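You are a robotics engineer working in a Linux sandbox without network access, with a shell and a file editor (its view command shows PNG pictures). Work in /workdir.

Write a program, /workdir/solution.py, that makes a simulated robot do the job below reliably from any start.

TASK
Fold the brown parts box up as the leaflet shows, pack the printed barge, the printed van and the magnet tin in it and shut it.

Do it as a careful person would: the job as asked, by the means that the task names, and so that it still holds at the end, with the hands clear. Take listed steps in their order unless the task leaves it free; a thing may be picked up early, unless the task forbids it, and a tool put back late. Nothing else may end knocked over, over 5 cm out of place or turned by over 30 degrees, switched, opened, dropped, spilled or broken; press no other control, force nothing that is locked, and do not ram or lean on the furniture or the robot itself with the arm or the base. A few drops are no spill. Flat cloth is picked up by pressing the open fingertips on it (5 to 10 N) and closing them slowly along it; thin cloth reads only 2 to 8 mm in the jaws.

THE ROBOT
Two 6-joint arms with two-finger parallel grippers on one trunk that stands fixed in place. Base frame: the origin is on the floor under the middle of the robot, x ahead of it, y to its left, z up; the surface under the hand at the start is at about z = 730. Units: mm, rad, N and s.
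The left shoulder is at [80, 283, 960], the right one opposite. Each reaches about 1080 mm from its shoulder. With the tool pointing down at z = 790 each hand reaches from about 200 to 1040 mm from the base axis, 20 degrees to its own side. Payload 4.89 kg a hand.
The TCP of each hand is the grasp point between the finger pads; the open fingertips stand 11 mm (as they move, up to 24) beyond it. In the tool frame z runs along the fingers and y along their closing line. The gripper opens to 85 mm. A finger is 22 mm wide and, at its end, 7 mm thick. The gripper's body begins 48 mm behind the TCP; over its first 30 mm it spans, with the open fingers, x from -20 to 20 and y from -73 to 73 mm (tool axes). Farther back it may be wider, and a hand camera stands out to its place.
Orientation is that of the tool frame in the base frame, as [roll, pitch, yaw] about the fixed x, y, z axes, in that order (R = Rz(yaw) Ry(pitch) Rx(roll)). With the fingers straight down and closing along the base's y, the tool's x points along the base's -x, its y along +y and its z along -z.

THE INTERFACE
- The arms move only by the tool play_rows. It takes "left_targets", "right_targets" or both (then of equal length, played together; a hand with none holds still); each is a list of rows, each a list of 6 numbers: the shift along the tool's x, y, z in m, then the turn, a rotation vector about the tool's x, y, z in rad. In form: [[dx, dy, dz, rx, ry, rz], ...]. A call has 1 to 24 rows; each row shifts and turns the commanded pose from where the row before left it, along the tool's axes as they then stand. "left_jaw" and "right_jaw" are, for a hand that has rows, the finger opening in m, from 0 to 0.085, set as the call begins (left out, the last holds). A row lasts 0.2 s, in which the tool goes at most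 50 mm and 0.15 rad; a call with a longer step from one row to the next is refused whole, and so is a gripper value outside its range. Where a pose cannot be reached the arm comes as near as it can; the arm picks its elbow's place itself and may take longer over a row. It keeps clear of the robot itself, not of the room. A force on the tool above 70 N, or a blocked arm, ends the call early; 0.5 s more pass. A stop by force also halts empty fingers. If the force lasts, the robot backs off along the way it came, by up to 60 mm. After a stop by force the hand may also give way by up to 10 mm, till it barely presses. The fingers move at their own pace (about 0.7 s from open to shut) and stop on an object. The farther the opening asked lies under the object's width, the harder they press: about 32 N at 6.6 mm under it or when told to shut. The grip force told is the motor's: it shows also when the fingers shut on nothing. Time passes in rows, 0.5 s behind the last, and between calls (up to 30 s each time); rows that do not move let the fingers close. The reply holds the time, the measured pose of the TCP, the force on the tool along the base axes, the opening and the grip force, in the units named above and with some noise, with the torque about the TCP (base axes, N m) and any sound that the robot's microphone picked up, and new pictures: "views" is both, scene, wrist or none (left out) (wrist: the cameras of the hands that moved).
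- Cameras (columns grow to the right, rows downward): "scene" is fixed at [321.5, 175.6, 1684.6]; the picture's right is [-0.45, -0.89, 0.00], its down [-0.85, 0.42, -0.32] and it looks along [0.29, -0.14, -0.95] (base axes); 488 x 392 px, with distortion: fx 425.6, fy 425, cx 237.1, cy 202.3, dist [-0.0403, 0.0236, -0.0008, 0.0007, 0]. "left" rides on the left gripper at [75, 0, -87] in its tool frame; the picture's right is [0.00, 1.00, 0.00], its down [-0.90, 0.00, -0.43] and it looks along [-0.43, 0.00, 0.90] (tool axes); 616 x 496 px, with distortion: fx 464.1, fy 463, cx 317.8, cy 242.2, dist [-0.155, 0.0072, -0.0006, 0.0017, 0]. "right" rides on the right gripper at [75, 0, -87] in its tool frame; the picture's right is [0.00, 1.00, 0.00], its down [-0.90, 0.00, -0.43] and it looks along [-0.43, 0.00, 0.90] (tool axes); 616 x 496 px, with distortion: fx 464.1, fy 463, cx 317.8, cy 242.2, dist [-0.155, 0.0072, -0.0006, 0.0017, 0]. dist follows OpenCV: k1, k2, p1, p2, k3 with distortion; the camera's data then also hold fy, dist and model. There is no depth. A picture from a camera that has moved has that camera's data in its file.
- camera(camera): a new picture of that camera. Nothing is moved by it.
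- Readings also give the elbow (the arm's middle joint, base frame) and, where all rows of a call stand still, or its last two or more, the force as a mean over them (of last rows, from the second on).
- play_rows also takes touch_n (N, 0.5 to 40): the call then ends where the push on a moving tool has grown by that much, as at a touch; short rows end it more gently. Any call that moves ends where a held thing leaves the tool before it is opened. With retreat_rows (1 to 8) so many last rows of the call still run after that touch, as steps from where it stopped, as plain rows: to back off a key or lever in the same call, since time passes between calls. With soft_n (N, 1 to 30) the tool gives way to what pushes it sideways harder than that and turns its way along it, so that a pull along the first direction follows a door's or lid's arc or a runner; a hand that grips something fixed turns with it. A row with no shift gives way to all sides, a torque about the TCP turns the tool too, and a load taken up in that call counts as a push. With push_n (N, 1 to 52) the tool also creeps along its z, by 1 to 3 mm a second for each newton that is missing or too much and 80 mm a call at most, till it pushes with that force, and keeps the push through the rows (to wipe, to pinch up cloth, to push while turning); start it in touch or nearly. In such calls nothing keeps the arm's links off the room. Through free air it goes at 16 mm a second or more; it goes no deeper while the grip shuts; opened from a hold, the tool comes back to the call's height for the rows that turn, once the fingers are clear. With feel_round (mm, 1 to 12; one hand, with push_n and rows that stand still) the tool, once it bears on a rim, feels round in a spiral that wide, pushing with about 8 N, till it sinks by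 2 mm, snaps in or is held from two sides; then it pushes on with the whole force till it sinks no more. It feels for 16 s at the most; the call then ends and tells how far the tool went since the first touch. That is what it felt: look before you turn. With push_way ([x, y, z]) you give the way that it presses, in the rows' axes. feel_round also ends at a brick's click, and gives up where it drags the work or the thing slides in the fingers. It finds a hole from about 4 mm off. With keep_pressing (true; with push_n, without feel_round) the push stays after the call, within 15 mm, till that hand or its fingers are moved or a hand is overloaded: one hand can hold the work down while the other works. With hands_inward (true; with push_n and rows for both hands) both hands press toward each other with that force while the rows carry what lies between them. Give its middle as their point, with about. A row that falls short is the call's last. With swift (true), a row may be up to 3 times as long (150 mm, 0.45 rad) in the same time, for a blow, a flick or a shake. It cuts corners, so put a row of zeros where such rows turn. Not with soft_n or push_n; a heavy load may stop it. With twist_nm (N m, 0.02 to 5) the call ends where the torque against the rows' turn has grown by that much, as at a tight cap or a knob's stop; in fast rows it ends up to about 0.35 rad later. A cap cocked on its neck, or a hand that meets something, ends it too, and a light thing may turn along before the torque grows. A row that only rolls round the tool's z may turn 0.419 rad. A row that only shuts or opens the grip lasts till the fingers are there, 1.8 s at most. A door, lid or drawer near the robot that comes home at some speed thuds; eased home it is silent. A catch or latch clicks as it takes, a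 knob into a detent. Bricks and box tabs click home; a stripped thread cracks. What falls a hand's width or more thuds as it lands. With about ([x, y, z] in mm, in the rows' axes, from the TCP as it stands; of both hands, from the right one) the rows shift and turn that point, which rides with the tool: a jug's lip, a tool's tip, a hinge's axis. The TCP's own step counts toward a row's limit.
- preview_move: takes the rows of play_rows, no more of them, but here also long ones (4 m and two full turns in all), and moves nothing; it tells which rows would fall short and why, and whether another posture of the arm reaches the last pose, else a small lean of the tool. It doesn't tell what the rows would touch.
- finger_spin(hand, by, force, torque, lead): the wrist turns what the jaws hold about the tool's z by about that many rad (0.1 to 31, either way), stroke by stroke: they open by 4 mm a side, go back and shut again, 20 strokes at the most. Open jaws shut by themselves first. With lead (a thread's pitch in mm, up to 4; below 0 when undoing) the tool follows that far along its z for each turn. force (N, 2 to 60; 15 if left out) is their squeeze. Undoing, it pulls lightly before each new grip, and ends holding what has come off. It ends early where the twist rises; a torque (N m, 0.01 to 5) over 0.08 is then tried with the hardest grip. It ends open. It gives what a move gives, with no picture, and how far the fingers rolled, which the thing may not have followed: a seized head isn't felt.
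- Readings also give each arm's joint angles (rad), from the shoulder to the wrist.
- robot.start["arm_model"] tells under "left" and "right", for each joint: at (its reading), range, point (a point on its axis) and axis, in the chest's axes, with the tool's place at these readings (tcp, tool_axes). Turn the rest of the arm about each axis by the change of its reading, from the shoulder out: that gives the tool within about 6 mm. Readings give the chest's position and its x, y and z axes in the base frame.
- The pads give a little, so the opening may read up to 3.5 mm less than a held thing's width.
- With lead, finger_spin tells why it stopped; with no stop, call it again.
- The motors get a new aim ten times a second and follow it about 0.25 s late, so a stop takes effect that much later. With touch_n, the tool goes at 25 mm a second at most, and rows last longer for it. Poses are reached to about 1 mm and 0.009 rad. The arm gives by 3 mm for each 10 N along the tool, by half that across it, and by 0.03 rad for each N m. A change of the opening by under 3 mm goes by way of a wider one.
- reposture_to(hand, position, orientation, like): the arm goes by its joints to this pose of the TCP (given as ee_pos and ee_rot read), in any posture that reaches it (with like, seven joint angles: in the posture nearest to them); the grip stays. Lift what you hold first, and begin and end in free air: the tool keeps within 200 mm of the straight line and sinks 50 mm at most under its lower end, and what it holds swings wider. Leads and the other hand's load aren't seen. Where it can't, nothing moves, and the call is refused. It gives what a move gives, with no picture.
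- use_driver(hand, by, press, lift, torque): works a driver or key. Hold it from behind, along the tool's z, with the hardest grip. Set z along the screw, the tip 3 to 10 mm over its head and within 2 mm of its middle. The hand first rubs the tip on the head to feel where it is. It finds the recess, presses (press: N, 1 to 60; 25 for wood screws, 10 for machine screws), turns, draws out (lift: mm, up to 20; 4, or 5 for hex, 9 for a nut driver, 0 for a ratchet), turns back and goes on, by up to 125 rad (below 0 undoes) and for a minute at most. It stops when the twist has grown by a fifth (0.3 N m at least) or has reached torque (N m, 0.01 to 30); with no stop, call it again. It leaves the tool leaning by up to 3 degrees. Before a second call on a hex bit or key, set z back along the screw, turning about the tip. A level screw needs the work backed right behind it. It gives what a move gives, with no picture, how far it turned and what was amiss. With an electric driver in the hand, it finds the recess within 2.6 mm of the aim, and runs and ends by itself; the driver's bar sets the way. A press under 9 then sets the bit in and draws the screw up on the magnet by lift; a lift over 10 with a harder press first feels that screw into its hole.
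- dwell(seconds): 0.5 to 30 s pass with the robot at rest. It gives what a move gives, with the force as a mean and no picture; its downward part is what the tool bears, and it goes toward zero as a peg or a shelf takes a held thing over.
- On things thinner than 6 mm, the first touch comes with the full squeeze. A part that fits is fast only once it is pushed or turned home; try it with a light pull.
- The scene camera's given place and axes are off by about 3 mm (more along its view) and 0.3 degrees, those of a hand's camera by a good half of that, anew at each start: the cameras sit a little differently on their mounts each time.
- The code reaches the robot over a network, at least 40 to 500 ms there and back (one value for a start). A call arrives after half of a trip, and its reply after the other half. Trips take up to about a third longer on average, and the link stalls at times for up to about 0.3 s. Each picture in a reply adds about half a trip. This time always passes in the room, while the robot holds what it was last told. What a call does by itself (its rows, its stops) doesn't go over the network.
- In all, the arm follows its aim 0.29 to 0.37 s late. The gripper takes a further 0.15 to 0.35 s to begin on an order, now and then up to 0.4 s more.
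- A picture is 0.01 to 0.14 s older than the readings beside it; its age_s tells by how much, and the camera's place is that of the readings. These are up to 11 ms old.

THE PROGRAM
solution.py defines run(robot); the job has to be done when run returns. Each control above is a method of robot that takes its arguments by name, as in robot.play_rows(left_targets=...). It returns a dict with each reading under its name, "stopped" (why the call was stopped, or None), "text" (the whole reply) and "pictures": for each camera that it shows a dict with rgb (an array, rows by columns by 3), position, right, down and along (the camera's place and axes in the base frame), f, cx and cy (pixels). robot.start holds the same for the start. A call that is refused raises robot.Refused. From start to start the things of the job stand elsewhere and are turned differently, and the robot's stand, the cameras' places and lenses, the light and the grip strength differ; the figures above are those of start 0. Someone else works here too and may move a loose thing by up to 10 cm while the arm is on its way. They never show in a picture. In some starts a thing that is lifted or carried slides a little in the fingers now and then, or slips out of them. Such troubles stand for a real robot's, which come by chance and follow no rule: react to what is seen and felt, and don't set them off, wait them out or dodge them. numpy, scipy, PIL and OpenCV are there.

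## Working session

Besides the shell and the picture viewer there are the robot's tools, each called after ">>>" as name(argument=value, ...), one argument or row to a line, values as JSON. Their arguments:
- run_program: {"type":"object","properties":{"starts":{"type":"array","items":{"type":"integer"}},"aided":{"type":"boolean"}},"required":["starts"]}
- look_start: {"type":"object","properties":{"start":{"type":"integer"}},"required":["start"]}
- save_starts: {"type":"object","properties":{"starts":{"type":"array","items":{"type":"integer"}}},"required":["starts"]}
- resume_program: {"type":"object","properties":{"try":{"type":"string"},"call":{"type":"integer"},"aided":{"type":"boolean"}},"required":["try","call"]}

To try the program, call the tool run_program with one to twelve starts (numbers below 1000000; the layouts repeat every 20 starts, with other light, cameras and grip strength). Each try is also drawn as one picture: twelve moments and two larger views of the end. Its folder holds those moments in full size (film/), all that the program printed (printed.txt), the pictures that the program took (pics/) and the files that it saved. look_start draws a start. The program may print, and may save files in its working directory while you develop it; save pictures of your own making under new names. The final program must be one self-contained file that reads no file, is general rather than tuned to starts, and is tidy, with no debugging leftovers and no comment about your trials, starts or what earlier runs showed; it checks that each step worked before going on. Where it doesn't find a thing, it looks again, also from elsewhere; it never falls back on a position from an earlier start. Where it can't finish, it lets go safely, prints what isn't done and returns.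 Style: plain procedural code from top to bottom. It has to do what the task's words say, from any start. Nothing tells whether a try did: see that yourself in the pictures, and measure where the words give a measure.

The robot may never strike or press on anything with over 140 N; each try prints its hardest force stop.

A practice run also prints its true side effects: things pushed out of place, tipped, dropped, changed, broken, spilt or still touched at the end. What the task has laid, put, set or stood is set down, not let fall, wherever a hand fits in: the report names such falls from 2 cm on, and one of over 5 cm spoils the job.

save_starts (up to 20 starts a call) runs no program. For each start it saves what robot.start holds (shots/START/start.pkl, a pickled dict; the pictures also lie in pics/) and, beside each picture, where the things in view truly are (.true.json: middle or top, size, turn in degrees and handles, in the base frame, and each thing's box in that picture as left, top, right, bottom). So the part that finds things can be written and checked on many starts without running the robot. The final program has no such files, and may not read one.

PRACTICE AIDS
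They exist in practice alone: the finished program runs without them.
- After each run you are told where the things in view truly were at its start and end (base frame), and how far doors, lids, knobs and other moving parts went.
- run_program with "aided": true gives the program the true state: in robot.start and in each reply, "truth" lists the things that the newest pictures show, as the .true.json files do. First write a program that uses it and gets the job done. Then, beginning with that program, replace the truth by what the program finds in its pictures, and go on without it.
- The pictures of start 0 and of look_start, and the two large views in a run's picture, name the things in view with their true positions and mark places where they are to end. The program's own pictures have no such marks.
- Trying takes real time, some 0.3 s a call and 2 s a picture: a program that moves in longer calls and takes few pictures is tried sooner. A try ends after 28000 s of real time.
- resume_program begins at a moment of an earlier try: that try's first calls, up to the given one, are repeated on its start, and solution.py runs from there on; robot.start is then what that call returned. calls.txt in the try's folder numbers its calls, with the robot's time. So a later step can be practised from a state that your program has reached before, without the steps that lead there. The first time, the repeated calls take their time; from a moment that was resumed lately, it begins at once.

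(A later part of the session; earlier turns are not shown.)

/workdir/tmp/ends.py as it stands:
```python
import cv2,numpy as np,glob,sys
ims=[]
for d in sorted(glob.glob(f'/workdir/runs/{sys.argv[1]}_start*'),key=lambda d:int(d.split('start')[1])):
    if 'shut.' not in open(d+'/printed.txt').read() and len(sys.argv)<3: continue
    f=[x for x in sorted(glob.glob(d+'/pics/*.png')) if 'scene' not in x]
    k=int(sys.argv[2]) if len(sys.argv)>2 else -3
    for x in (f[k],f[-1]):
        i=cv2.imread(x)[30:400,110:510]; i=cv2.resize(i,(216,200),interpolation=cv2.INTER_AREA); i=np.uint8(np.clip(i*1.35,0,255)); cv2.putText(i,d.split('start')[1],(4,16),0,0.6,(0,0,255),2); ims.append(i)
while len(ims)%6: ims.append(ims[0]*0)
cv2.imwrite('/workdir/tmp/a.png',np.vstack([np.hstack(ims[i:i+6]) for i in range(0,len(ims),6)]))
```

>>> run_program(
  starts=[241,242,243,246,250,252,253,254,255,257,258,259],
)

```text
start 241: the program ran to its end; ended at 1172 s after 490 calls; force stops 0; side effects: none; picture: runs/069_start241/film.png
truly, at the start (base frame, mm): brown parts box middle [558.0, -9.0, 731.0], turned -46.0 degrees; printed barge middle [360.0, 94.0, 739.0], turned 172.0 degrees; brown parts box inside top [559.0, -7.0, 733.0], turned -46.0 degrees; printed van middle [674.0, -198.0, 739.0], turned -97.0 degrees; magnet tin middle [844.0, -260.0, 738.0], turned -115.0 degrees; brown parts box right front ear middle [568.0, -144.0, 731.0], turned to -0.0 degrees (shut 90.0, open 0.0); brown parts box left back ear middle [546.0, 124.0, 731.0], turned to 0.0 degrees (shut 90.0, open 0.0); brown parts box left side middle [486.0, 66.0, 731.0], turned to 0.0 degrees (shut 90.0, open 0.0); brown parts box left lid wing middle [613.0, 174.0, 731.0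], turned to 0.0 degrees (shut 90.0, open 0.0); brown parts box back wall middle [619.0, 50.0, 731.0], turned to -0.0 degrees (shut 90.0, open 0.0); brown parts box lid middle [676.0, 105.0, 731.0], turned to -0.0 degrees (shut 90.0, open 0.0); brown parts box inner wall middle [460.0, -103.0, 731.0], turned to 0.0 degrees (shut 90.0, open 0.0); brown parts box wall top middle [479.0, -85.0, 731.0], turned to -0.0 degrees (shut 90.0, open 0.0); brown parts box front wall middle [497.0, -67.0, 731.0], turned to -0.0 degrees (shut 90.0, open 0.0); brown parts box right side middle [630.0, -83.0, 731.0], turned to 0.0 degrees (shut 90.0, open 0.0); brown parts box left front ear middle [423.0, 6.0, 731.0], turned to -0.0 degrees (shut 90.0, open 0.0)
truly, at the end (base frame, mm): brown parts box middle [485.0, -84.0, 731.0], turned -46.0 degrees; printed barge middle [462.0, -47.0, 742.0], turned -135.0 degrees; brown parts box inside top [486.0, -83.0, 733.0], turned -46.0 degrees; printed van middle [492.0, -110.0, 742.0], turned 134.0 degrees; magnet tin middle [523.0, -83.0, 741.0], turned -45.0 degrees
truly, parts that move: brown parts box right front ear turns from 90 (shut) to 0 (open) degrees: -0 at the start, -58.7 to 164.1 on the way, 89.6 at the end; brown parts box left back ear turns from 90 (shut) to 0 (open) degrees: 0 at the start, -56.6 to 162.7 on the way, 89.4 at the end; brown parts box left side turns from 90 (shut) to 0 (open) degrees: 0 at the start, 0 to 153.9 on the way, 90 at the end; brown parts box left lid wing turns from 90 (shut) to 0 (open) degrees: 0 at the start, -0.5 to 170.1 on the way, 98 at the end; brown parts box back wall turns from 90 (shut) to 0 (open) degrees: -0 at the start, -0.5 to 90.6 on the way, 87.3 at the end; brown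 parts box lid turns from 90 (shut) to 0 (open) degrees: -0 at the start, -0.2 to 93.5 on the way, 93.5 at the end; brown parts box inner wall turns from 90 (shut) to 0 (open) degrees: 0 at the start, 0 to 112.4 on the way, 85.1 at the end; brown parts box wall top turns from 90 (shut) to 0 (open) degrees: -0 at the start, -0 to 95.2 on the way, 94 at the end
The box is folded, packed and shut.

start 242: the program ran to its end; ended at 1553 s after 610 calls; force stops 0; side effects: none; picture: runs/069_start242/film.png
truly, at the start (base frame, mm): brown parts box middle [553.0, -80.0, 731.0], turned -48.0 degrees; printed barge middle [508.0, 214.0, 739.0], turned -103.0 degrees; brown parts box inside top [554.0, -78.0, 733.0], turned -48.0 degrees; printed van middle [780.0, -126.0, 739.0], turned -110.0 degrees; magnet tin middle [693.0, -239.0, 738.0], turned -47.0 degrees; parts box leaflet middle [777.0, 238.0, 863.0], turned -31.0 degrees; brown parts box left lid wing middle [614.0, 101.0, 731.0], turned to 0.0 degrees (shut 90.0, open 0.0); brown parts box lid flap middle [730.0, 79.0, 731.0], turned to 0.0 degrees (shut 90.0, open 0.0); brown parts box right front ear middle [558.0, -215.0, 731.0], turned to -0.0 degrees (shut 90.0, open 0.0); brown parts box right side middle [623.0, -157.0, 731.0], turned to 0.0 degrees (shut 90.0, open 0.0); brown parts box lid middle [675.0, 29.0, 731.0], turned to -0.0 degrees (shut 90.0, open 0.0); brown parts box left back ear middle [546.0, 54.0, 731.0], turned to 0.0 degrees (shut 90.0, open 0.0); brown parts box front wall middle [490.0, -136.0, 731.0], turned to -0.0 degrees (shut 90.0, open 0.0); brown parts box wall top middle [471.0, -153.0, 731.0], turned to -0.0 degrees (shut 90.0, open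 0.0); brown parts box inner wall middle [452.0, -170.0, 731.0], turned to -0.0 degrees (shut 90.0, open 0.0); brown parts box right back ear middle [685.0, -101.0, 731.0], turned to 0.0 degrees (shut 90.0, open 0.0)
truly, at the end (base frame, mm): brown parts box middle [459.0, -58.0, 731.0], turned -75.0 degrees; printed barge middle [454.0, -19.0, 742.0], turned -164.0 degrees; brown parts box inside top [461.0, -58.0, 733.0], turned -75.0 degrees; printed van middle [452.0, -88.0, 742.0], turned -74.0 degrees; magnet tin middle [495.0, -77.0, 741.0], turned -75.0 degrees
truly, parts that move: brown parts box left lid wing turns from 90 (shut) to 0 (open) degrees: 0 at the start, -0.6 to 170.1 on the way, 98.6 at the end; brown parts box lid flap turns from 90 (shut) to 0 (open) degrees: 0 at the start, 0 to 116.3 on the way, 86.1 at the end; brown parts box right front ear turns from 90 (shut) to 0 (open) degrees: -0 at the start, -60 to 161.6 on the way, 89.6 at the end; brown parts box right side turns from 90 (shut) to 0 (open) degrees: 0 at the start, 0 to 154.9 on the way, 90.8 at the end; brown parts box lid turns from 90 (shut) to 0 (open) degrees: -0 at the start, -0.2 to 93.4 on the way, 93.4 at the end; brown parts box left back ear turns from 90 (shut) to 0 (open) degrees: 0 at the start, -57.5 to 163.7 on the way, 89.4 at the end; brown parts box front wall turns from 90 (shut) to 0 (open) degrees: -0 at the start, -0.2 to 90.9 on the way, 89.4 at the end; brown parts box wall top turns from 90 (shut) to 0 (open) degrees: -0 at the start, -0 to 93.9 on the way, 92.2 at the end
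fold_side: the barge slipped out of the fingers
The box is folded, packed and shut.

start 243: the program ran to its end; ended at 1677 s after 683 calls; force stops 0; side effects: none; picture: runs/069_start243/film.png
truly, at the start (base frame, mm): brown parts box middle [586.0, 196.0, 731.0], turned 136.0 degrees; printed barge middle [324.0, 181.0, 739.0], turned 177.0 degrees; brown parts box inside top [585.0, 195.0, 733.0], turned 136.0 degrees; printed van middle [803.0, -25.0, 739.0], turned -148.0 degrees; magnet tin middle [677.0, -3.0, 738.0], turned -104.0 degrees; brown parts box right front ear middle [571.0, 331.0, 731.0], turned to -0.0 degrees (shut 90.0, open 0.0); brown parts box right side middle [511.0, 268.0, 731.0], turned to 0.0 degrees (shut 90.0, open 0.0); brown parts box wall top middle [662.0, 276.0, 731.0], turned to -0.0 degrees (shut 90.0, open 0.0); brown parts box inner wall middle [680.0, 295.0, 731.0], turned to 0.0 degrees (shut 90.0, open 0.0); brown parts box front wall middle [644.0, 257.0, 731.0], turned to -0.0 degrees (shut 90.0, open 0.0); parts box leaflet middle [813.0, 381.0, 863.0], turned -46.0 degrees; brown parts box right back ear middle [453.0, 207.0, 731.0], turned to 0.0 degrees (shut 90.0, open 0.0); brown parts box left lid wing middle [540.0, 11.0, 731.0], turned to 0.0 degrees (shut 90.0, open 0.0); brown parts box left back ear middle [604.0, 64.0, 731.0], turned to 0.0 degrees (shut 90.0, open 0.0); brown parts box back wall middle [528.0, 135.0, 731.0], turned to -0.0 degrees (shut 90.0, open 0.0); brown parts box left front ear middle [721.0, 187.0, 731.0], turned to -0.0 degrees (shut 90.0, open 0.0)
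truly, at the end (base frame, mm): brown parts box middle [557.0, 204.0, 732.0], turned 167.0 degrees; printed barge middle [507.0, 354.0, 739.0], turned -132.0 degrees; brown parts box inside top [556.0, 202.0, 733.0], turned 167.0 degrees; printed van middle [803.0, -25.0, 739.0], turned -148.0 degrees; magnet tin middle [677.0, -3.0, 738.0], turned -104.0 degrees
truly, parts that move: brown parts box right front ear turns from 90 (shut) to 0 (open) degrees: -0 at the start, -64.2 to 162.4 on the way, 89.6 at the end; brown parts box right side turns from 90 (shut) to 0 (open) degrees: 0 at the start, 0 to 156.2 on the way, 90.2 at the end; brown parts box wall top turns from 90 (shut) to 0 (open) degrees: -0 at the start, -0 to 97.2 on the way, 95.1 at the end; brown parts box inner wall turns from 90 (shut) to 0 (open) degrees: 0 at the start, 0 to 102.5 on the way, 83.9 at the end; brown parts box front wall turns from 90 (shut) to 0 (open) degrees: -0 at the start, -0 to 90.6 on the way, 89.4 at the end; brown parts box right back ear turns from 90 (shut) to 0 (open) degrees: 0 at the start, -64.2 to 163.7 on the way, 87.2 at the end; brown parts box left lid wing turns from 90 (shut) to 0 (open) degrees: 0 at the start, -0.5 to 172 on the way, 103.3 at the end; brown parts box left back ear turns from 90 (shut) to 0 (open) degrees: 0 at the start, -46.1 to 161.1 on the way, 86.5 at the end
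fold_wing: the right hand has no free way
fold_wing: the right hand has no free way
fold_wing: the right hand has no free way
fold_wing: the right hand has no free way
fold_wing: the right hand has no free way
fold_wing: the right hand has no free way
Not done: fold the left wing, fold the flap, pack the van, pack the barge, pack the tin, shut the lid, take the hands away

start 246: the program ran to its end; ended at 1287 s after 522 calls; force stops 0; side effects: none; picture: runs/069_start246/film.png
truly, at the start (base frame, mm): brown parts box middle [600.0, -71.0, 731.0], turned -22.0 degrees; printed barge middle [479.0, 138.0, 739.0], turned 132.0 degrees; brown parts box inside top [601.0, -69.0, 733.0], turned -22.0 degrees; printed van middle [800.0, -114.0, 739.0], turned -150.0 degrees; magnet tin middle [759.0, -343.0, 738.0], turned -76.0 degrees; brown parts box left lid wing middle [576.0, 118.0, 731.0], turned to 0.0 degrees (shut 90.0, open 0.0); brown parts box left back ear middle [536.0, 46.0, 731.0], turned to 0.0 degrees (shut 90.0, open 0.0); brown parts box lid middle [662.0, 80.0, 731.0], turned to -0.0 degrees (shut 90.0, open 0.0); brown parts box lid flap middle [690.0, 149.0, 731.0], turned to 0.0 degrees (shut 90.0, open 0.0); brown parts box right front ear middle [664.0, -190.0, 731.0], turned to -0.0 degrees (shut 90.0, open 0.0); brown parts box inner wall middle [549.0, -196.0, 731.0], turned to 0.0 degrees (shut 90.0, open 0.0); brown parts box back wall middle [632.0, 7.0, 731.0], turned to -0.0 degrees (shut 90.0, open 0.0); brown parts box left side middle [504.0, -31.0, 731.0], turned to 0.0 degrees (shut 90.0, open 0.0); brown parts box wall top middle [559.0, -173.0, 731.0], turned to -0.0 degrees (shut 90.0,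 open 0.0); brown parts box front wall middle [568.0, -149.0, 731.0], turned to -0.0 degrees (shut 90.0, open 0.0); brown parts box right lid wing middle [749.0, 48.0, 731.0], turned to 0.0 degrees (shut 90.0, open 0.0)
truly, at the end (base frame, mm): brown parts box middle [567.0, -171.0, 731.0], turned -36.0 degrees; printed barge middle [535.0, -148.0, 742.0], turned 54.0 degrees; brown parts box inside top [568.0, -170.0, 733.0], turned -36.0 degrees; printed van middle [580.0, -202.0, 742.0], turned 144.0 degrees; magnet tin middle [605.0, -166.0, 741.0], turned -36.0 degrees
truly, parts that move: brown parts box left lid wing turns from 90 (shut) to 0 (open) degrees: 0 at the start, -0.3 to 172 on the way, 97.1 at the end; brown parts box left back ear turns from 90 (shut) to 0 (open) degrees: 0 at the start, -45.3 to 165.8 on the way, 89.4 at the end; brown parts box lid turns from 90 (shut) to 0 (open) degrees: -0 at the start, -0.2 to 94.3 on the way, 94.3 at the end; brown parts box lid flap turns from 90 (shut) to 0 (open) degrees: 0 at the start, 0 to 106.2 on the way, 85.2 at the end; brown parts box right front ear turns from 90 (shut) to 0 (open) degrees: -0 at the start, -56.4 to 159.9 on the way, 89.6 at the end; brown parts box inner wall turns from 90 (shut) to 0 (open) degrees: 0 at the start, 0 to 136.7 on the way, 88.4 at the end; brown parts box back wall turns from 90 (shut) to 0 (open) degrees: -0 at the start, -1.4 to 90.6 on the way, 87.3 at the end; brown parts box left side turns from 90 (shut) to 0 (open) degrees: 0 at the start, 0 to 150.7 on the way, 90.7 at the end
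The box is folded, packed and shut.

start 250: the program ran to its end; ended at 1251 s after 549 calls; force stops 0; side effects: none; picture: runs/069_start250/film.png
truly, at the start (base frame, mm): brown parts box middle [593.0, 105.0, 731.0], turned 13.0 degrees; printed barge middle [396.0, 168.0, 739.0], turned -114.0 degrees; brown parts box inside top [593.0, 106.0, 733.0], turned 13.0 degrees; printed van middle [754.0, -138.0, 739.0], turned 134.0 degrees; magnet tin middle [766.0, -24.0, 738.0], turned 137.0 degrees; parts box leaflet middle [857.0, 328.0, 863.0], turned -49.0 degrees; brown parts box right lid wing middle [647.0, 287.0, 731.0], turned to 0.0 degrees (shut 90.0, open 0.0); brown parts box right back ear middle [676.0, 210.0, 731.0], turned to 0.0 degrees (shut 90.0, open 0.0); brown parts box lid flap middle [539.0, 336.0, 731.0], turned to 0.0 degrees (shut 90.0, open 0.0); brown parts box lid middle [556.0, 264.0, 731.0], turned to -0.0 degrees (shut 90.0, open 0.0); yellow tray middle [940.0, -226.0, 742.0], turned -45.0 degrees; brown parts box back wall middle [574.0, 187.0, 731.0], turned to -0.0 degrees (shut 90.0, open 0.0); brown parts box inner wall middle [624.0, -28.0, 731.0], turned to 0.0 degrees (shut 90.0, open 0.0); brown parts box right side middle [695.0, 128.0, 731.0], turned to 0.0 degrees (shut 90.0, open 0.0); brown parts box wall top middle [619.0, -3.0, 731.0], turned to -0.0 degrees (shut 90.0, open 0.0); brown parts box left lid wing middle [465.0, 245.0, 731.0], turned to 0.0 degrees (shut 90.0, open 0.0)
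truly, at the end (base frame, mm): brown parts box middle [575.0, 103.0, 731.0], turned 19.0 degrees; brown parts box inside top [575.0, 105.0, 733.0], turned 19.0 degrees
truly, parts that move: brown parts box right lid wing turns from 90 (shut) to 0 (open) degrees: 0 at the start, 0 to 171.3 on the way, 98.5 at the end; brown parts box right back ear turns from 90 (shut) to 0 (open) degrees: 0 at the start, -43.9 to 162.8 on the way, 89.4 at the end; brown parts box lid flap turns from 90 (shut) to 0 (open) degrees: 0 at the start, 0 to 108.7 on the way, 84.4 at the end; brown parts box lid turns from 90 (shut) to 0 (open) degrees: -0 at the start, -0.2 to 95.2 on the way, 95.2 at the end; brown parts box back wall turns from 90 (shut) to 0 (open) degrees: -0 at the start, -0.5 to 90.5 on the way, 87.4 at the end; brown parts box inner wall turns from 90 (shut) to 0 (open) degrees: 0 at the start, 0 to 138 on the way, 87.8 at the end; brown parts box right side turns from 90 (shut) to 0 (open) degrees: 0 at the start, 0 to 150.5 on the way, 90.7 at the end; brown parts box wall top turns from 90 (shut) to 0 (open) degrees: -0 at the start, -0 to 95.1 on the way, 91.3 at the end
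fold_wing: the right wing did not stay folded
The box is folded, packed and shut.

start 252: the program ran to its end; ended at 1344 s after 538 calls; force stops 0; side effects: none; picture: runs/069_start252/film.png
truly, at the start (base frame, mm): brown parts box middle [596.0, -115.0, 731.0], turned -58.0 degrees; printed barge middle [523.0, 88.0, 739.0], turned -174.0 degrees; brown parts box inside top [597.0, -114.0, 733.0], turned -58.0 degrees; printed van middle [730.0, -356.0, 739.0], turned -114.0 degrees; magnet tin middle [819.0, -185.0, 738.0], turned 2.0 degrees; brown parts box left back ear middle [611.0, 17.0, 731.0], turned to 0.0 degrees (shut 90.0, open 0.0); brown parts box left side middle [541.0, -27.0, 731.0], turned to 0.0 degrees (shut 90.0, open 0.0); brown parts box left lid wing middle [687.0, 52.0, 731.0], turned to 0.0 degrees (shut 90.0, open 0.0); brown parts box right front ear middle [578.0, -249.0, 731.0], turned to -0.0 degrees (shut 90.0, open 0.0); brown parts box left front ear middle [467.0, -73.0, 731.0], turned to -0.0 degrees (shut 90.0, open 0.0); brown parts box back wall middle [667.0, -70.0, 731.0], turned to -0.0 degrees (shut 90.0, open 0.0); brown parts box lid middle [734.0, -28.0, 731.0], turned to -0.0 degrees (shut 90.0, open 0.0); parts box leaflet middle [868.0, 148.0, 863.0], turned -46.0 degrees; brown parts box right side middle [651.0, -203.0, 731.0], turned to 0.0 degrees (shut 90.0, open 0.0); brown parts box front wall middle [525.0, -160.0, 731.0], turned to -0.0 degrees (shut 90.0, open 0.0); brown parts box lid flap middle [797.0, 11.0, 731.0], turned to 0.0 degrees (shut 90.0, open 0.0)
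truly, at the end (base frame, mm): brown parts box middle [539.0, -226.0, 731.0], turned -42.0 degrees; printed barge middle [513.0, -196.0, 742.0], turned 47.0 degrees; brown parts box inside top [540.0, -224.0, 733.0], turned -42.0 degrees; printed van middle [547.0, -257.0, 742.0], turned 136.0 degrees; magnet tin middle [579.0, -224.0, 741.0], turned -43.0 degrees
truly, parts that move: brown parts box left back ear turns from 90 (shut) to 0 (open) degrees: 0 at the start, -63.4 to 159.9 on the way, 89.4 at the end; brown parts box left side turns from 90 (shut) to 0 (open) degrees: 0 at the start, 0 to 156 on the way, 90.5 at the end; brown parts box left lid wing turns from 90 (shut) to 0 (open) degrees: 0 at the start, -0.7 to 167.4 on the way, 95.8 at the end; brown parts box right front ear turns from 90 (shut) to 0 (open) degrees: -0 at the start, -52.5 to 162.1 on the way, 89.6 at the end; brown parts box left front ear turns from 90 (shut) to 0 (open) degrees: -0 at the start, -63.4 to 159.1 on the way, 89.6 at the end; brown parts box back wall turns from 90 (shut) to 0 (open) degrees: -0 at the start, -1.6 to 90.6 on the way, 87.3 at the end; brown parts box lid turns from 90 (shut) to 0 (open) degrees: -0 at the start, -0.2 to 94.1 on the way, 94.1 at the end; brown parts box right side turns from 90 (shut) to 0 (open) degrees: 0 at the start, 0 to 152.7 on the way, 90.9 at the end
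pack: the fingers missed the van
The box is folded, packed and shut.

start 253: the program ran to its end; ended at 1397 s after 548 calls; force stops 0; side effects: none; picture: runs/069_start253/film.png
truly, at the start (base frame, mm): brown parts box middle [403.0, 25.0, 731.0], turned -79.0 degrees; printed barge middle [413.0, 232.0, 739.0], turned -52.0 degrees; brown parts box inside top [404.0, 25.0, 733.0], turned -79.0 degrees; printed van middle [350.0, -232.0, 739.0], turned -60.0 degrees; magnet tin middle [505.0, -167.0, 738.0], turned -91.0 degrees; vat film leaflet middle [814.0, -420.0, 863.0], turned -90.0 degrees; parts box leaflet middle [803.0, 68.0, 863.0], turned -88.0 degrees; brown parts box right lid wing middle [583.0, -36.0, 731.0], turned to 0.0 degrees (shut 90.0, open 0.0); yellow tray middle [455.0, -425.0, 742.0], turned -90.0 degrees; brown parts box right back ear middle [504.0, -62.0, 731.0], turned to 0.0 degrees (shut 90.0, open 0.0); brown parts box left lid wing middle [548.0, 148.0, 731.0], turned to 0.0 degrees (shut 90.0, open 0.0); brown parts box lid flap middle [636.0, 69.0, 731.0], turned to 0.0 degrees (shut 90.0, open 0.0); brown parts box right side middle [422.0, -78.0, 731.0], turned to 0.0 degrees (shut 90.0, open 0.0); thumb nut middle [483.0, -589.0, 832.0], turned -90.0 degrees; brown parts box left back ear middle [465.0, 142.0, 731.0], turned to 0.0 degrees (shut 90.0, open 0.0); brown parts box lid middle [563.0, 55.0, 731.0], turned to -0.0 degrees (shut 90.0, open 0.0)
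truly, at the end (base frame, mm): brown parts box middle [382.0, -7.0, 731.0], turned -60.0 degrees; printed barge middle [369.0, 30.0, 742.0], turned 31.0 degrees; brown parts box inside top [383.0, -6.0, 733.0], turned -60.0 degrees; printed van middle [379.0, -34.0, 742.0], turned 122.0 degrees; magnet tin middle [421.0, -13.0, 741.0], turned -61.0 degrees; thumb nut middle [483.0, -589.0, 832.0], turned -90.0 degrees; yellow tray middle [455.0, -425.0, 742.0], turned -90.0 degrees; vat frame middle [483.0, -675.0, 809.0], turned -90.0 degrees; new film middle [473.0, -675.0, 800.0], turned -90.0 degrees; thumb nut middle [483.0, -761.0, 832.0], turned -90.0 degrees; small printer middle [505.0, -675.0, 837.0], turned -90.0 degrees
truly, parts that move: brown parts box right lid wing turns from 90 (shut) to 0 (open) degrees: 0 at the start, -0.3 to 170.8 on the way, 98.5 at the end; brown parts box right back ear turns from 90 (shut) to 0 (open) degrees: 0 at the start, -71.7 to 158.6 on the way, 89.4 at the end; brown parts box left lid wing turns from 90 (shut) to 0 (open) degrees: 0 at the start, -0.5 to 169 on the way, 97.2 at the end; brown parts box lid flap turns from 90 (shut) to 0 (open) degrees: 0 at the start, 0 to 112.9 on the way, 85.3 at the end; brown parts box right side turns from 90 (shut) to 0 (open) degrees: 0 at the start, 0 to 158.6 on the way, 90.2 at the end; brown parts box left back ear turns from 90 (shut) to 0 (open) degrees: 0 at the start, -59.8 to 171.6 on the way, 89.8 at the end; brown parts box lid turns from 90 (shut) to 0 (open) degrees: -0 at the start, -0.2 to 94.3 on the way, 94.3 at the end; brown parts box back wall turns from 90 (shut) to 0 (open) degrees: -0 at the start, -0.4 to 90.6 on the way, 87.4 at the end
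The box is folded, packed and shut.

start 254: the program ran to its end; ended at 1981 s after 688 calls; force stops 0; side effects: none; picture: runs/069_start254/film.png
truly, at the start (base frame, mm): brown parts box middle [711.0, -56.0, 731.0], turned -74.0 degrees; printed barge middle [633.0, 168.0, 739.0], turned -128.0 degrees; brown parts box inside top [712.0, -55.0, 733.0], turned -74.0 degrees; printed van middle [1000.0, -129.0, 739.0], turned 139.0 degrees; magnet tin middle [837.0, -254.0, 738.0], turned -71.0 degrees; brown parts box right front ear middle [657.0, -180.0, 731.0], turned to -0.0 degrees (shut 90.0, open 0.0); brown parts box inner wall middle [581.0, -94.0, 731.0], turned to 0.0 degrees (shut 90.0, open 0.0); brown parts box wall top middle [605.0, -87.0, 731.0], turned to -0.0 degrees (shut 90.0, open 0.0); brown parts box front wall middle [630.0, -79.0, 731.0], turned to -0.0 degrees (shut 90.0, open 0.0); parts box leaflet middle [958.0, 199.0, 863.0], turned -46.0 degrees; brown parts box right side middle [740.0, -156.0, 731.0], turned to 0.0 degrees (shut 90.0, open 0.0); brown parts box left back ear middle [762.0, 67.0, 731.0], turned to 0.0 degrees (shut 90.0, open 0.0); brown parts box left side middle [682.0, 44.0, 731.0], turned to 0.0 degrees (shut 90.0, open 0.0); brown parts box left lid wing middle [844.0, 81.0, 731.0], turned to 0.0 degrees (shut 90.0, open 0.0); brown parts box left front ear middle [598.0, 20.0, 731.0], turned to -0.0 degrees (shut 90.0, open 0.0); brown parts box right back ear middle [820.0, -132.0, 731.0], turned to 0.0 degrees (shut 90.0, open 0.0)
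truly, at the end (base frame, mm): brown parts box middle [568.0, -94.0, 731.0], turned -55.0 degrees; printed barge middle [633.0, 168.0, 739.0], turned -128.0 degrees; brown parts box inside top [569.0, -93.0, 733.0], turned -55.0 degrees; printed van middle [1000.0, -129.0, 739.0], turned 139.0 degrees; magnet tin middle [837.0, -254.0, 738.0], turned -71.0 degrees
truly, parts that move: brown parts box right front ear turns from 90 (shut) to 0 (open) degrees: -0 at the start, -59.3 to 163.2 on the way, 89.6 at the end; brown parts box inner wall turns from 90 (shut) to 0 (open) degrees: 0 at the start, 0 to 135.6 on the way, 85.4 at the end; brown parts box wall top turns from 90 (shut) to 0 (open) degrees: -0 at the start, -0 to 95 on the way, 93.6 at the end; brown parts box front wall turns from 90 (shut) to 0 (open) degrees: -0 at the start, -0 to 90.9 on the way, 89.4 at the end; brown parts box right side turns from 90 (shut) to 0 (open) degrees: 0 at the start, 0 to 154.7 on the way, 90.9 at the end; brown parts box left back ear turns from 90 (shut) to 0 (open) degrees: 0 at the start, -61.3 to 161.7 on the way, 86.9 at the end; brown parts box left side turns from 90 (shut) to 0 (open) degrees: 0 at the start, 0 to 155.3 on the way, 90.3 at the end; brown parts box left lid wing turns from 90 (shut) to 0 (open) degrees: 0 at the start, 0 to 0.3 on the way, 0.2 at the end
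raise_back_wall: the back wall did not stay folded
raise_back_wall: the back wall did not stay folded
raise_back_wall: the back wall did not stay folded
raise_back_wall: the back wall did not stay folded
raise_back_wall: the back wall did not stay folded
fold_wing: the right hand has no free way
fold_wing: the right hand has no free way
fold_wing: the right hand has no free way
fold_wing: the right hand has no free way
fold_wing: the right hand has no free way
fold_wing: the right hand has no free way
Not done: fold the right wing, fold the left wing, fold the flap, pack the van, pack the barge, pack the tin, shut the lid, take the hands away

start 255: the program ran to its end; ended at 1407 s after 560 calls; force stops 0; side effects: none; picture: runs/069_start255/film.png
truly, at the start (base frame, mm): brown parts box middle [337.0, -354.0, 731.0], turned -52.0 degrees; printed barge middle [416.0, -125.0, 739.0], turned -141.0 degrees; brown parts box inside top [339.0, -353.0, 733.0], turned -52.0 degrees; printed van middle [516.0, -637.0, 739.0], turned -128.0 degrees; magnet tin middle [344.0, -623.0, 738.0], turned -78.0 degrees; thumb nut middle [433.0, -989.0, 832.0], turned -90.0 degrees; brown parts box lid flap middle [525.0, -207.0, 731.0], turned to 0.0 degrees (shut 90.0, open 0.0); yellow tray middle [405.0, -825.0, 742.0], turned -90.0 degrees; brown parts box left lid wing middle [411.0, -178.0, 731.0], turned to 0.0 degrees (shut 90.0, open 0.0); brown parts box lid middle [466.0, -253.0, 731.0], turned to -0.0 degrees (shut 90.0, open 0.0); parts box leaflet middle [773.0, -342.0, 863.0], turned -90.0 degrees; vat frame middle [433.0, -1075.0, 809.0], turned -90.0 degrees; new film middle [423.0, -1075.0, 800.0], turned -90.0 degrees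; brown parts box right lid wing middle [526.0, -325.0, 731.0], turned to 0.0 degrees (shut 90.0, open 0.0); small printer middle [455.0, -1075.0, 837.0], turned -90.0 degrees; brown parts box left back ear middle [339.0, -220.0, 731.0], turned to 0.0 degrees (shut 90.0, open 0.0)
truly, at the end (base frame, mm): brown parts box middle [464.0, -302.0, 731.0], turned -18.0 degrees; printed barge middle [563.0, -458.0, 739.0], turned -148.0 degrees; brown parts box inside top [464.0, -301.0, 733.0], turned -18.0 degrees; printed van middle [516.0, -637.0, 739.0], turned -128.0 degrees; magnet tin middle [344.0, -623.0, 738.0], turned -78.0 degrees; yellow tray middle [405.0, -825.0, 742.0], turned -90.0 degrees; thumb nut middle [433.0, -989.0, 832.0], turned -90.0 degrees
truly, parts that move: brown parts box lid flap turns from 90 (shut) to 0 (open) degrees: 0 at the start, 0 to 52.9 on the way, 25.2 at the end; brown parts box left lid wing turns from 90 (shut) to 0 (open) degrees: 0 at the start, -0.1 to 0.3 on the way, 0.3 at the end; brown parts box lid turns from 90 (shut) to 0 (open) degrees: -0 at the start, -0.3 to 53.2 on the way, 27.1 at the end; brown parts box right lid wing turns from 90 (shut) to 0 (open) degrees: 0 at the start, 0 to 0.4 on the way, 0.4 at the end; brown parts box left back ear turns from 90 (shut) to 0 (open) degrees: 0 at the start, -58.8 to 159.1 on the way, 86.4 at the end; brown parts box right front ear turns from 90 (shut) to 0 (open) degrees: -0 at the start, -55.6 to 163.6 on the way, 89.6 at the end; brown parts box wall top turns from 90 (shut) to 0 (open) degrees: -0 at the start, -0 to 95 on the way, 93 at the end; brown parts box front wall turns from 90 (shut) to 0 (open) degrees: -0 at the start, -0.1 to 90.7 on the way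, 89.4 at the end
lift_lid_edge: there is no room on the table to go on
fold_wing: the left arm fell short
fold_wing: the left arm fell short
fold_wing: the left arm fell short
fold_wing: the left arm fell short
fold_wing: the left arm fell short
fold_wing: the left arm fell short
Not done: fold the right wing, fold the left wing, fold the flap, pack the van, pack the barge, pack the tin, shut the lid, take the hands away

start 257: the program ran to its end; ended at 1725 s after 642 calls; force stops 0; side effects: none; picture: runs/069_start257/film.png
truly, at the start (base frame, mm): brown parts box middle [555.0, -34.0, 731.0], turned -37.0 degrees; printed barge middle [416.0, 135.0, 739.0], turned -168.0 degrees; brown parts box inside top [556.0, -32.0, 733.0], turned -37.0 degrees; printed van middle [740.0, -65.0, 739.0], turned -167.0 degrees; magnet tin middle [818.0, 21.0, 738.0], turned -101.0 degrees; brown parts box right front ear middle [585.0, -166.0, 731.0], turned to -0.0 degrees (shut 90.0, open 0.0); brown parts box left lid wing middle [582.0, 155.0, 731.0], turned to 0.0 degrees (shut 90.0, open 0.0); brown parts box right side middle [638.0, -97.0, 731.0], turned to 0.0 degrees (shut 90.0, open 0.0); brown parts box left back ear middle [523.0, 96.0, 731.0], turned to 0.0 degrees (shut 90.0, open 0.0); brown parts box lid flap middle [700.0, 155.0, 731.0], turned to 0.0 degrees (shut 90.0, open 0.0); brown parts box lid middle [654.0, 96.0, 731.0], turned to -0.0 degrees (shut 90.0, open 0.0); brown parts box back wall middle [606.0, 33.0, 731.0], turned to -0.0 degrees (shut 90.0, open 0.0); brown parts box wall top middle [489.0, -121.0, 731.0], turned to -0.0 degrees (shut 90.0, open 0.0); brown parts box inner wall middle [473.0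, -142.0, 731.0], turned to -0.0 degrees (shut 90.0, open 0.0); brown parts box front wall middle [504.0, -101.0, 731.0], turned to -0.0 degrees (shut 90.0, open 0.0); brown parts box right back ear middle [689.0, -30.0, 731.0], turned to 0.0 degrees (shut 90.0, open 0.0)
truly, at the end (base frame, mm): brown parts box middle [505.0, -65.0, 731.0], turned -30.0 degrees; printed barge middle [475.0, -41.0, 742.0], turned 60.0 degrees; brown parts box inside top [506.0, -64.0, 733.0], turned -30.0 degrees; printed van middle [520.0, -90.0, 742.0], turned 150.0 degrees; magnet tin middle [542.0, -58.0, 741.0], turned -29.0 degrees
truly, parts that move: brown parts box right front ear turns from 90 (shut) to 0 (open) degrees: -0 at the start, -48.2 to 160.7 on the way, 89.6 at the end; brown parts box left lid wing turns from 90 (shut) to 0 (open) degrees: 0 at the start, 0 to 169.8 on the way, 97.3 at the end; brown parts box right side turns from 90 (shut) to 0 (open) degrees: 0 at the start, 0 to 151.6 on the way, 89.7 at the end; brown parts box left back ear turns from 90 (shut) to 0 (open) degrees: 0 at the start, -66.9 to 162.1 on the way, 89.4 at the end; brown parts box lid flap turns from 90 (shut) to 0 (open) degrees: 0 at the start, 0 to 107 on the way, 86 at the end; brown parts box lid turns from 90 (shut) to 0 (open) degrees: -0 at the start, -0.2 to 93.5 on the way, 93.5 at the end; brown parts box back wall turns from 90 (shut) to 0 (open) degrees: -0 at the start, -0.2 to 90.6 on the way, 87.3 at the end; brown parts box wall top turns from 90 (shut) to 0 (open) degrees: -0 at the start, -0 to 95.1 on the way, 93 at the end
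fold_wing: the right hand has no free way
fold_wing: the right hand has no free way
fold_wing: the right hand has no free way
fold_wing: the right hand has no free way
fold_wing: the right hand has no free way
The box is folded, packed and shut.

start 258: the program ran to its end; ended at 1572 s after 566 calls; force stops 0; side effects: none; picture: runs/069_start258/film.png
truly, at the start (base frame, mm): brown parts box middle [600.0, 47.0, 731.0], turned 127.0 degrees; printed barge middle [402.0, 156.0, 739.0], turned -113.0 degrees; brown parts box inside top [599.0, 46.0, 733.0], turned 127.0 degrees; printed van middle [821.0, 76.0, 739.0], turned 130.0 degrees; magnet tin middle [940.0, 43.0, 738.0], turned -134.0 degrees; brown parts box left lid wing middle [523.0, -127.0, 731.0], turned to 0.0 degrees (shut 90.0, open 0.0); brown parts box left back ear middle [595.0, -86.0, 731.0], turned to 0.0 degrees (shut 90.0, open 0.0); brown parts box right front ear middle [607.0, 183.0, 731.0], turned to -0.0 degrees (shut 90.0, open 0.0); brown parts box left side middle [662.0, -36.0, 731.0], turned to -0.0 degrees (shut 90.0, open 0.0); brown parts box right side middle [538.0, 131.0, 731.0], turned to -0.0 degrees (shut 90.0, open 0.0); parts box leaflet middle [886.0, 314.0, 863.0], turned -45.0 degrees; brown parts box lid middle [469.0, -50.0, 731.0], turned to -0.0 degrees (shut 90.0, open 0.0); brown parts box inner wall middle [709.0, 129.0, 731.0], turned to 0.0 degrees (shut 90.0, open 0.0); brown parts box wall top middle [688.0, 113.0, 731.0], turned to -0.0 degrees (shut 90.0, open 0.0); brown parts box lid flap middle [409.0, -95.0, 731.0], turned to -0.0 degrees (shut 90.0, open 0.0); brown parts box front wall middle [667.0, 98.0,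 731.0], turned to -0.0 degrees (shut 90.0, open 0.0)
truly, at the end (base frame, mm): brown parts box middle [648.0, 157.0, 731.0], turned 161.0 degrees; brown parts box inside top [647.0, 155.0, 733.0], turned 161.0 degrees
truly, parts that move: brown parts box left lid wing turns from 90 (shut) to 0 (open) degrees: 0 at the start, -0.1 to 172 on the way, 99.9 at the end; brown parts box left back ear turns from 90 (shut) to 0 (open) degrees: 0 at the start, -37 to 163.9 on the way, 89.4 at the end; brown parts box right front ear turns from 90 (shut) to 0 (open) degrees: -0 at the start, -57.1 to 160.4 on the way, 89.6 at the end; brown parts box left side turns from 90 (shut) to 0 (open) degrees: -0 at the start, -0 to 148.7 on the way, 89.8 at the end; brown parts box right side turns from 90 (shut) to 0 (open) degrees: -0 at the start, -0 to 154 on the way, 89.8 at the end; brown parts box lid turns from 90 (shut) to 0 (open) degrees: -0 at the start, -0.4 to 95.1 on the way, 95.1 at the end; brown parts box inner wall turns from 90 (shut) to 0 (open) degrees: 0 at the start, 0 to 101.7 on the way, 85.6 at the end; brown parts box wall top turns from 90 (shut) to 0 (open) degrees: -0 at the start, -0 to 98.2 on the way, 93.5 at the end
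The box is folded, packed and shut.

start 259: the program ran to its end; ended at 1506 s after 572 calls; force stops 0; side effects: none; picture: runs/069_start259/film.png
truly, at the start (base frame, mm): brown parts box middle [726.0, 23.0, 731.0], turned 53.0 degrees; printed barge middle [433.0, 63.0, 739.0], turned -16.0 degrees; brown parts box inside top [725.0, 24.0, 733.0], turned 53.0 degrees; printed van middle [821.0, -201.0, 739.0], turned -77.0 degrees; magnet tin middle [701.0, -188.0, 738.0], turned 65.0 degrees; brown parts box lid flap middle [535.0, 165.0, 731.0], turned to 0.0 degrees (shut 90.0, open 0.0); brown parts box lid middle [595.0, 120.0, 731.0], turned to -0.0 degrees (shut 90.0, open 0.0); brown parts box right lid wing middle [649.0, 197.0, 731.0], turned to 0.0 degrees (shut 90.0, open 0.0); brown parts box left lid wing middle [537.0, 47.0, 731.0], turned to 0.0 degrees (shut 90.0, open 0.0); brown parts box back wall middle [659.0, 73.0, 731.0], turned to -0.0 degrees (shut 90.0, open 0.0); brown parts box right back ear middle [721.0, 157.0, 731.0], turned to 0.0 degrees (shut 90.0, open 0.0); brown parts box left back ear middle [597.0, -11.0, 731.0], turned to 0.0 degrees (shut 90.0, open 0.0); brown parts box left front ear middle [734.0, -112.0, 731.0], turned to -0.0 degrees (shut 90.0, open 0.0); brown parts box left side middle [664.0, -60.0, 731.0], turned to 0.0 degrees (shut 90.0, open 0.0); brown parts box right side middle [788.0, 107.0, 731.0], turned to 0.0 degrees (shut 90.0, open 0.0); parts box leaflet middle [880.0, 278.0, 863.0], turned -42.0 degrees
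truly, at the end (base frame, mm): brown parts box middle [666.0, 29.0, 731.0], turned 51.0 degrees; brown parts box inside top [665.0, 30.0, 733.0], turned 51.0 degrees
truly, parts that move: brown parts box lid flap turns from 90 (shut) to 0 (open) degrees: 0 at the start, 0 to 111.8 on the way, 85.6 at the end; brown parts box lid turns from 90 (shut) to 0 (open) degrees: -0 at the start, -0.2 to 93.9 on the way, 93.9 at the end; brown parts box right lid wing turns from 90 (shut) to 0 (open) degrees: 0 at the start, -0.7 to 168.5 on the way, 97 at the end; brown parts box left lid wing turns from 90 (shut) to 0 (open) degrees: 0 at the start, -1 to 172 on the way, 99.2 at the end; brown parts box back wall turns from 90 (shut) to 0 (open) degrees: -0 at the start, -0.3 to 90.6 on the way, 87.3 at the end; brown parts box right back ear turns from 90 (shut) to 0 (open) degrees: 0 at the start, -42.1 to 164.7 on the way, 89.4 at the end; brown parts box left back ear turns from 90 (shut) to 0 (open) degrees: 0 at the start, -67.1 to 160.3 on the way, 89.4 at the end; brown parts box left front ear turns from 90 (shut) to 0 (open) degrees: -0 at the start, -67.2 to 157.1 on the way, 89.6 at the end
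pack: the fingers missed the van
The box is folded, packed and shut.
```

```bash
cd /workdir; cut -c1-140 tmp/w2.out | grep -v "\] \[.*\] \[(" ; wc -l tmp/w2.out
```

```text
059_start155 there is no room on the table to go on [ 464. -178.  327.] [47, -26, 30, 56, -26, -26] 47s
13 tmp/w2.out
```

```bash
cd /workdir && cmp solution.py tmp/solution_069.py && echo "solution.py = 069" ; wc -l tmp/solution_064.py tmp/solution_069.py; python3 tmp/ends.py 069; ls; ls start0 start0/pics
```

```text
solution.py = 069
  2037 tmp/solution_064.py
  2167 tmp/solution_069.py
  4204 total
__pycache__
dev
pics
runs
shots
solution.py
src
src2
start0
tmp
start0:
pics

start0/pics:
000_left.json
000_left.png
000_right.json
000_right.png
000_scene.json
000_scene.png
```

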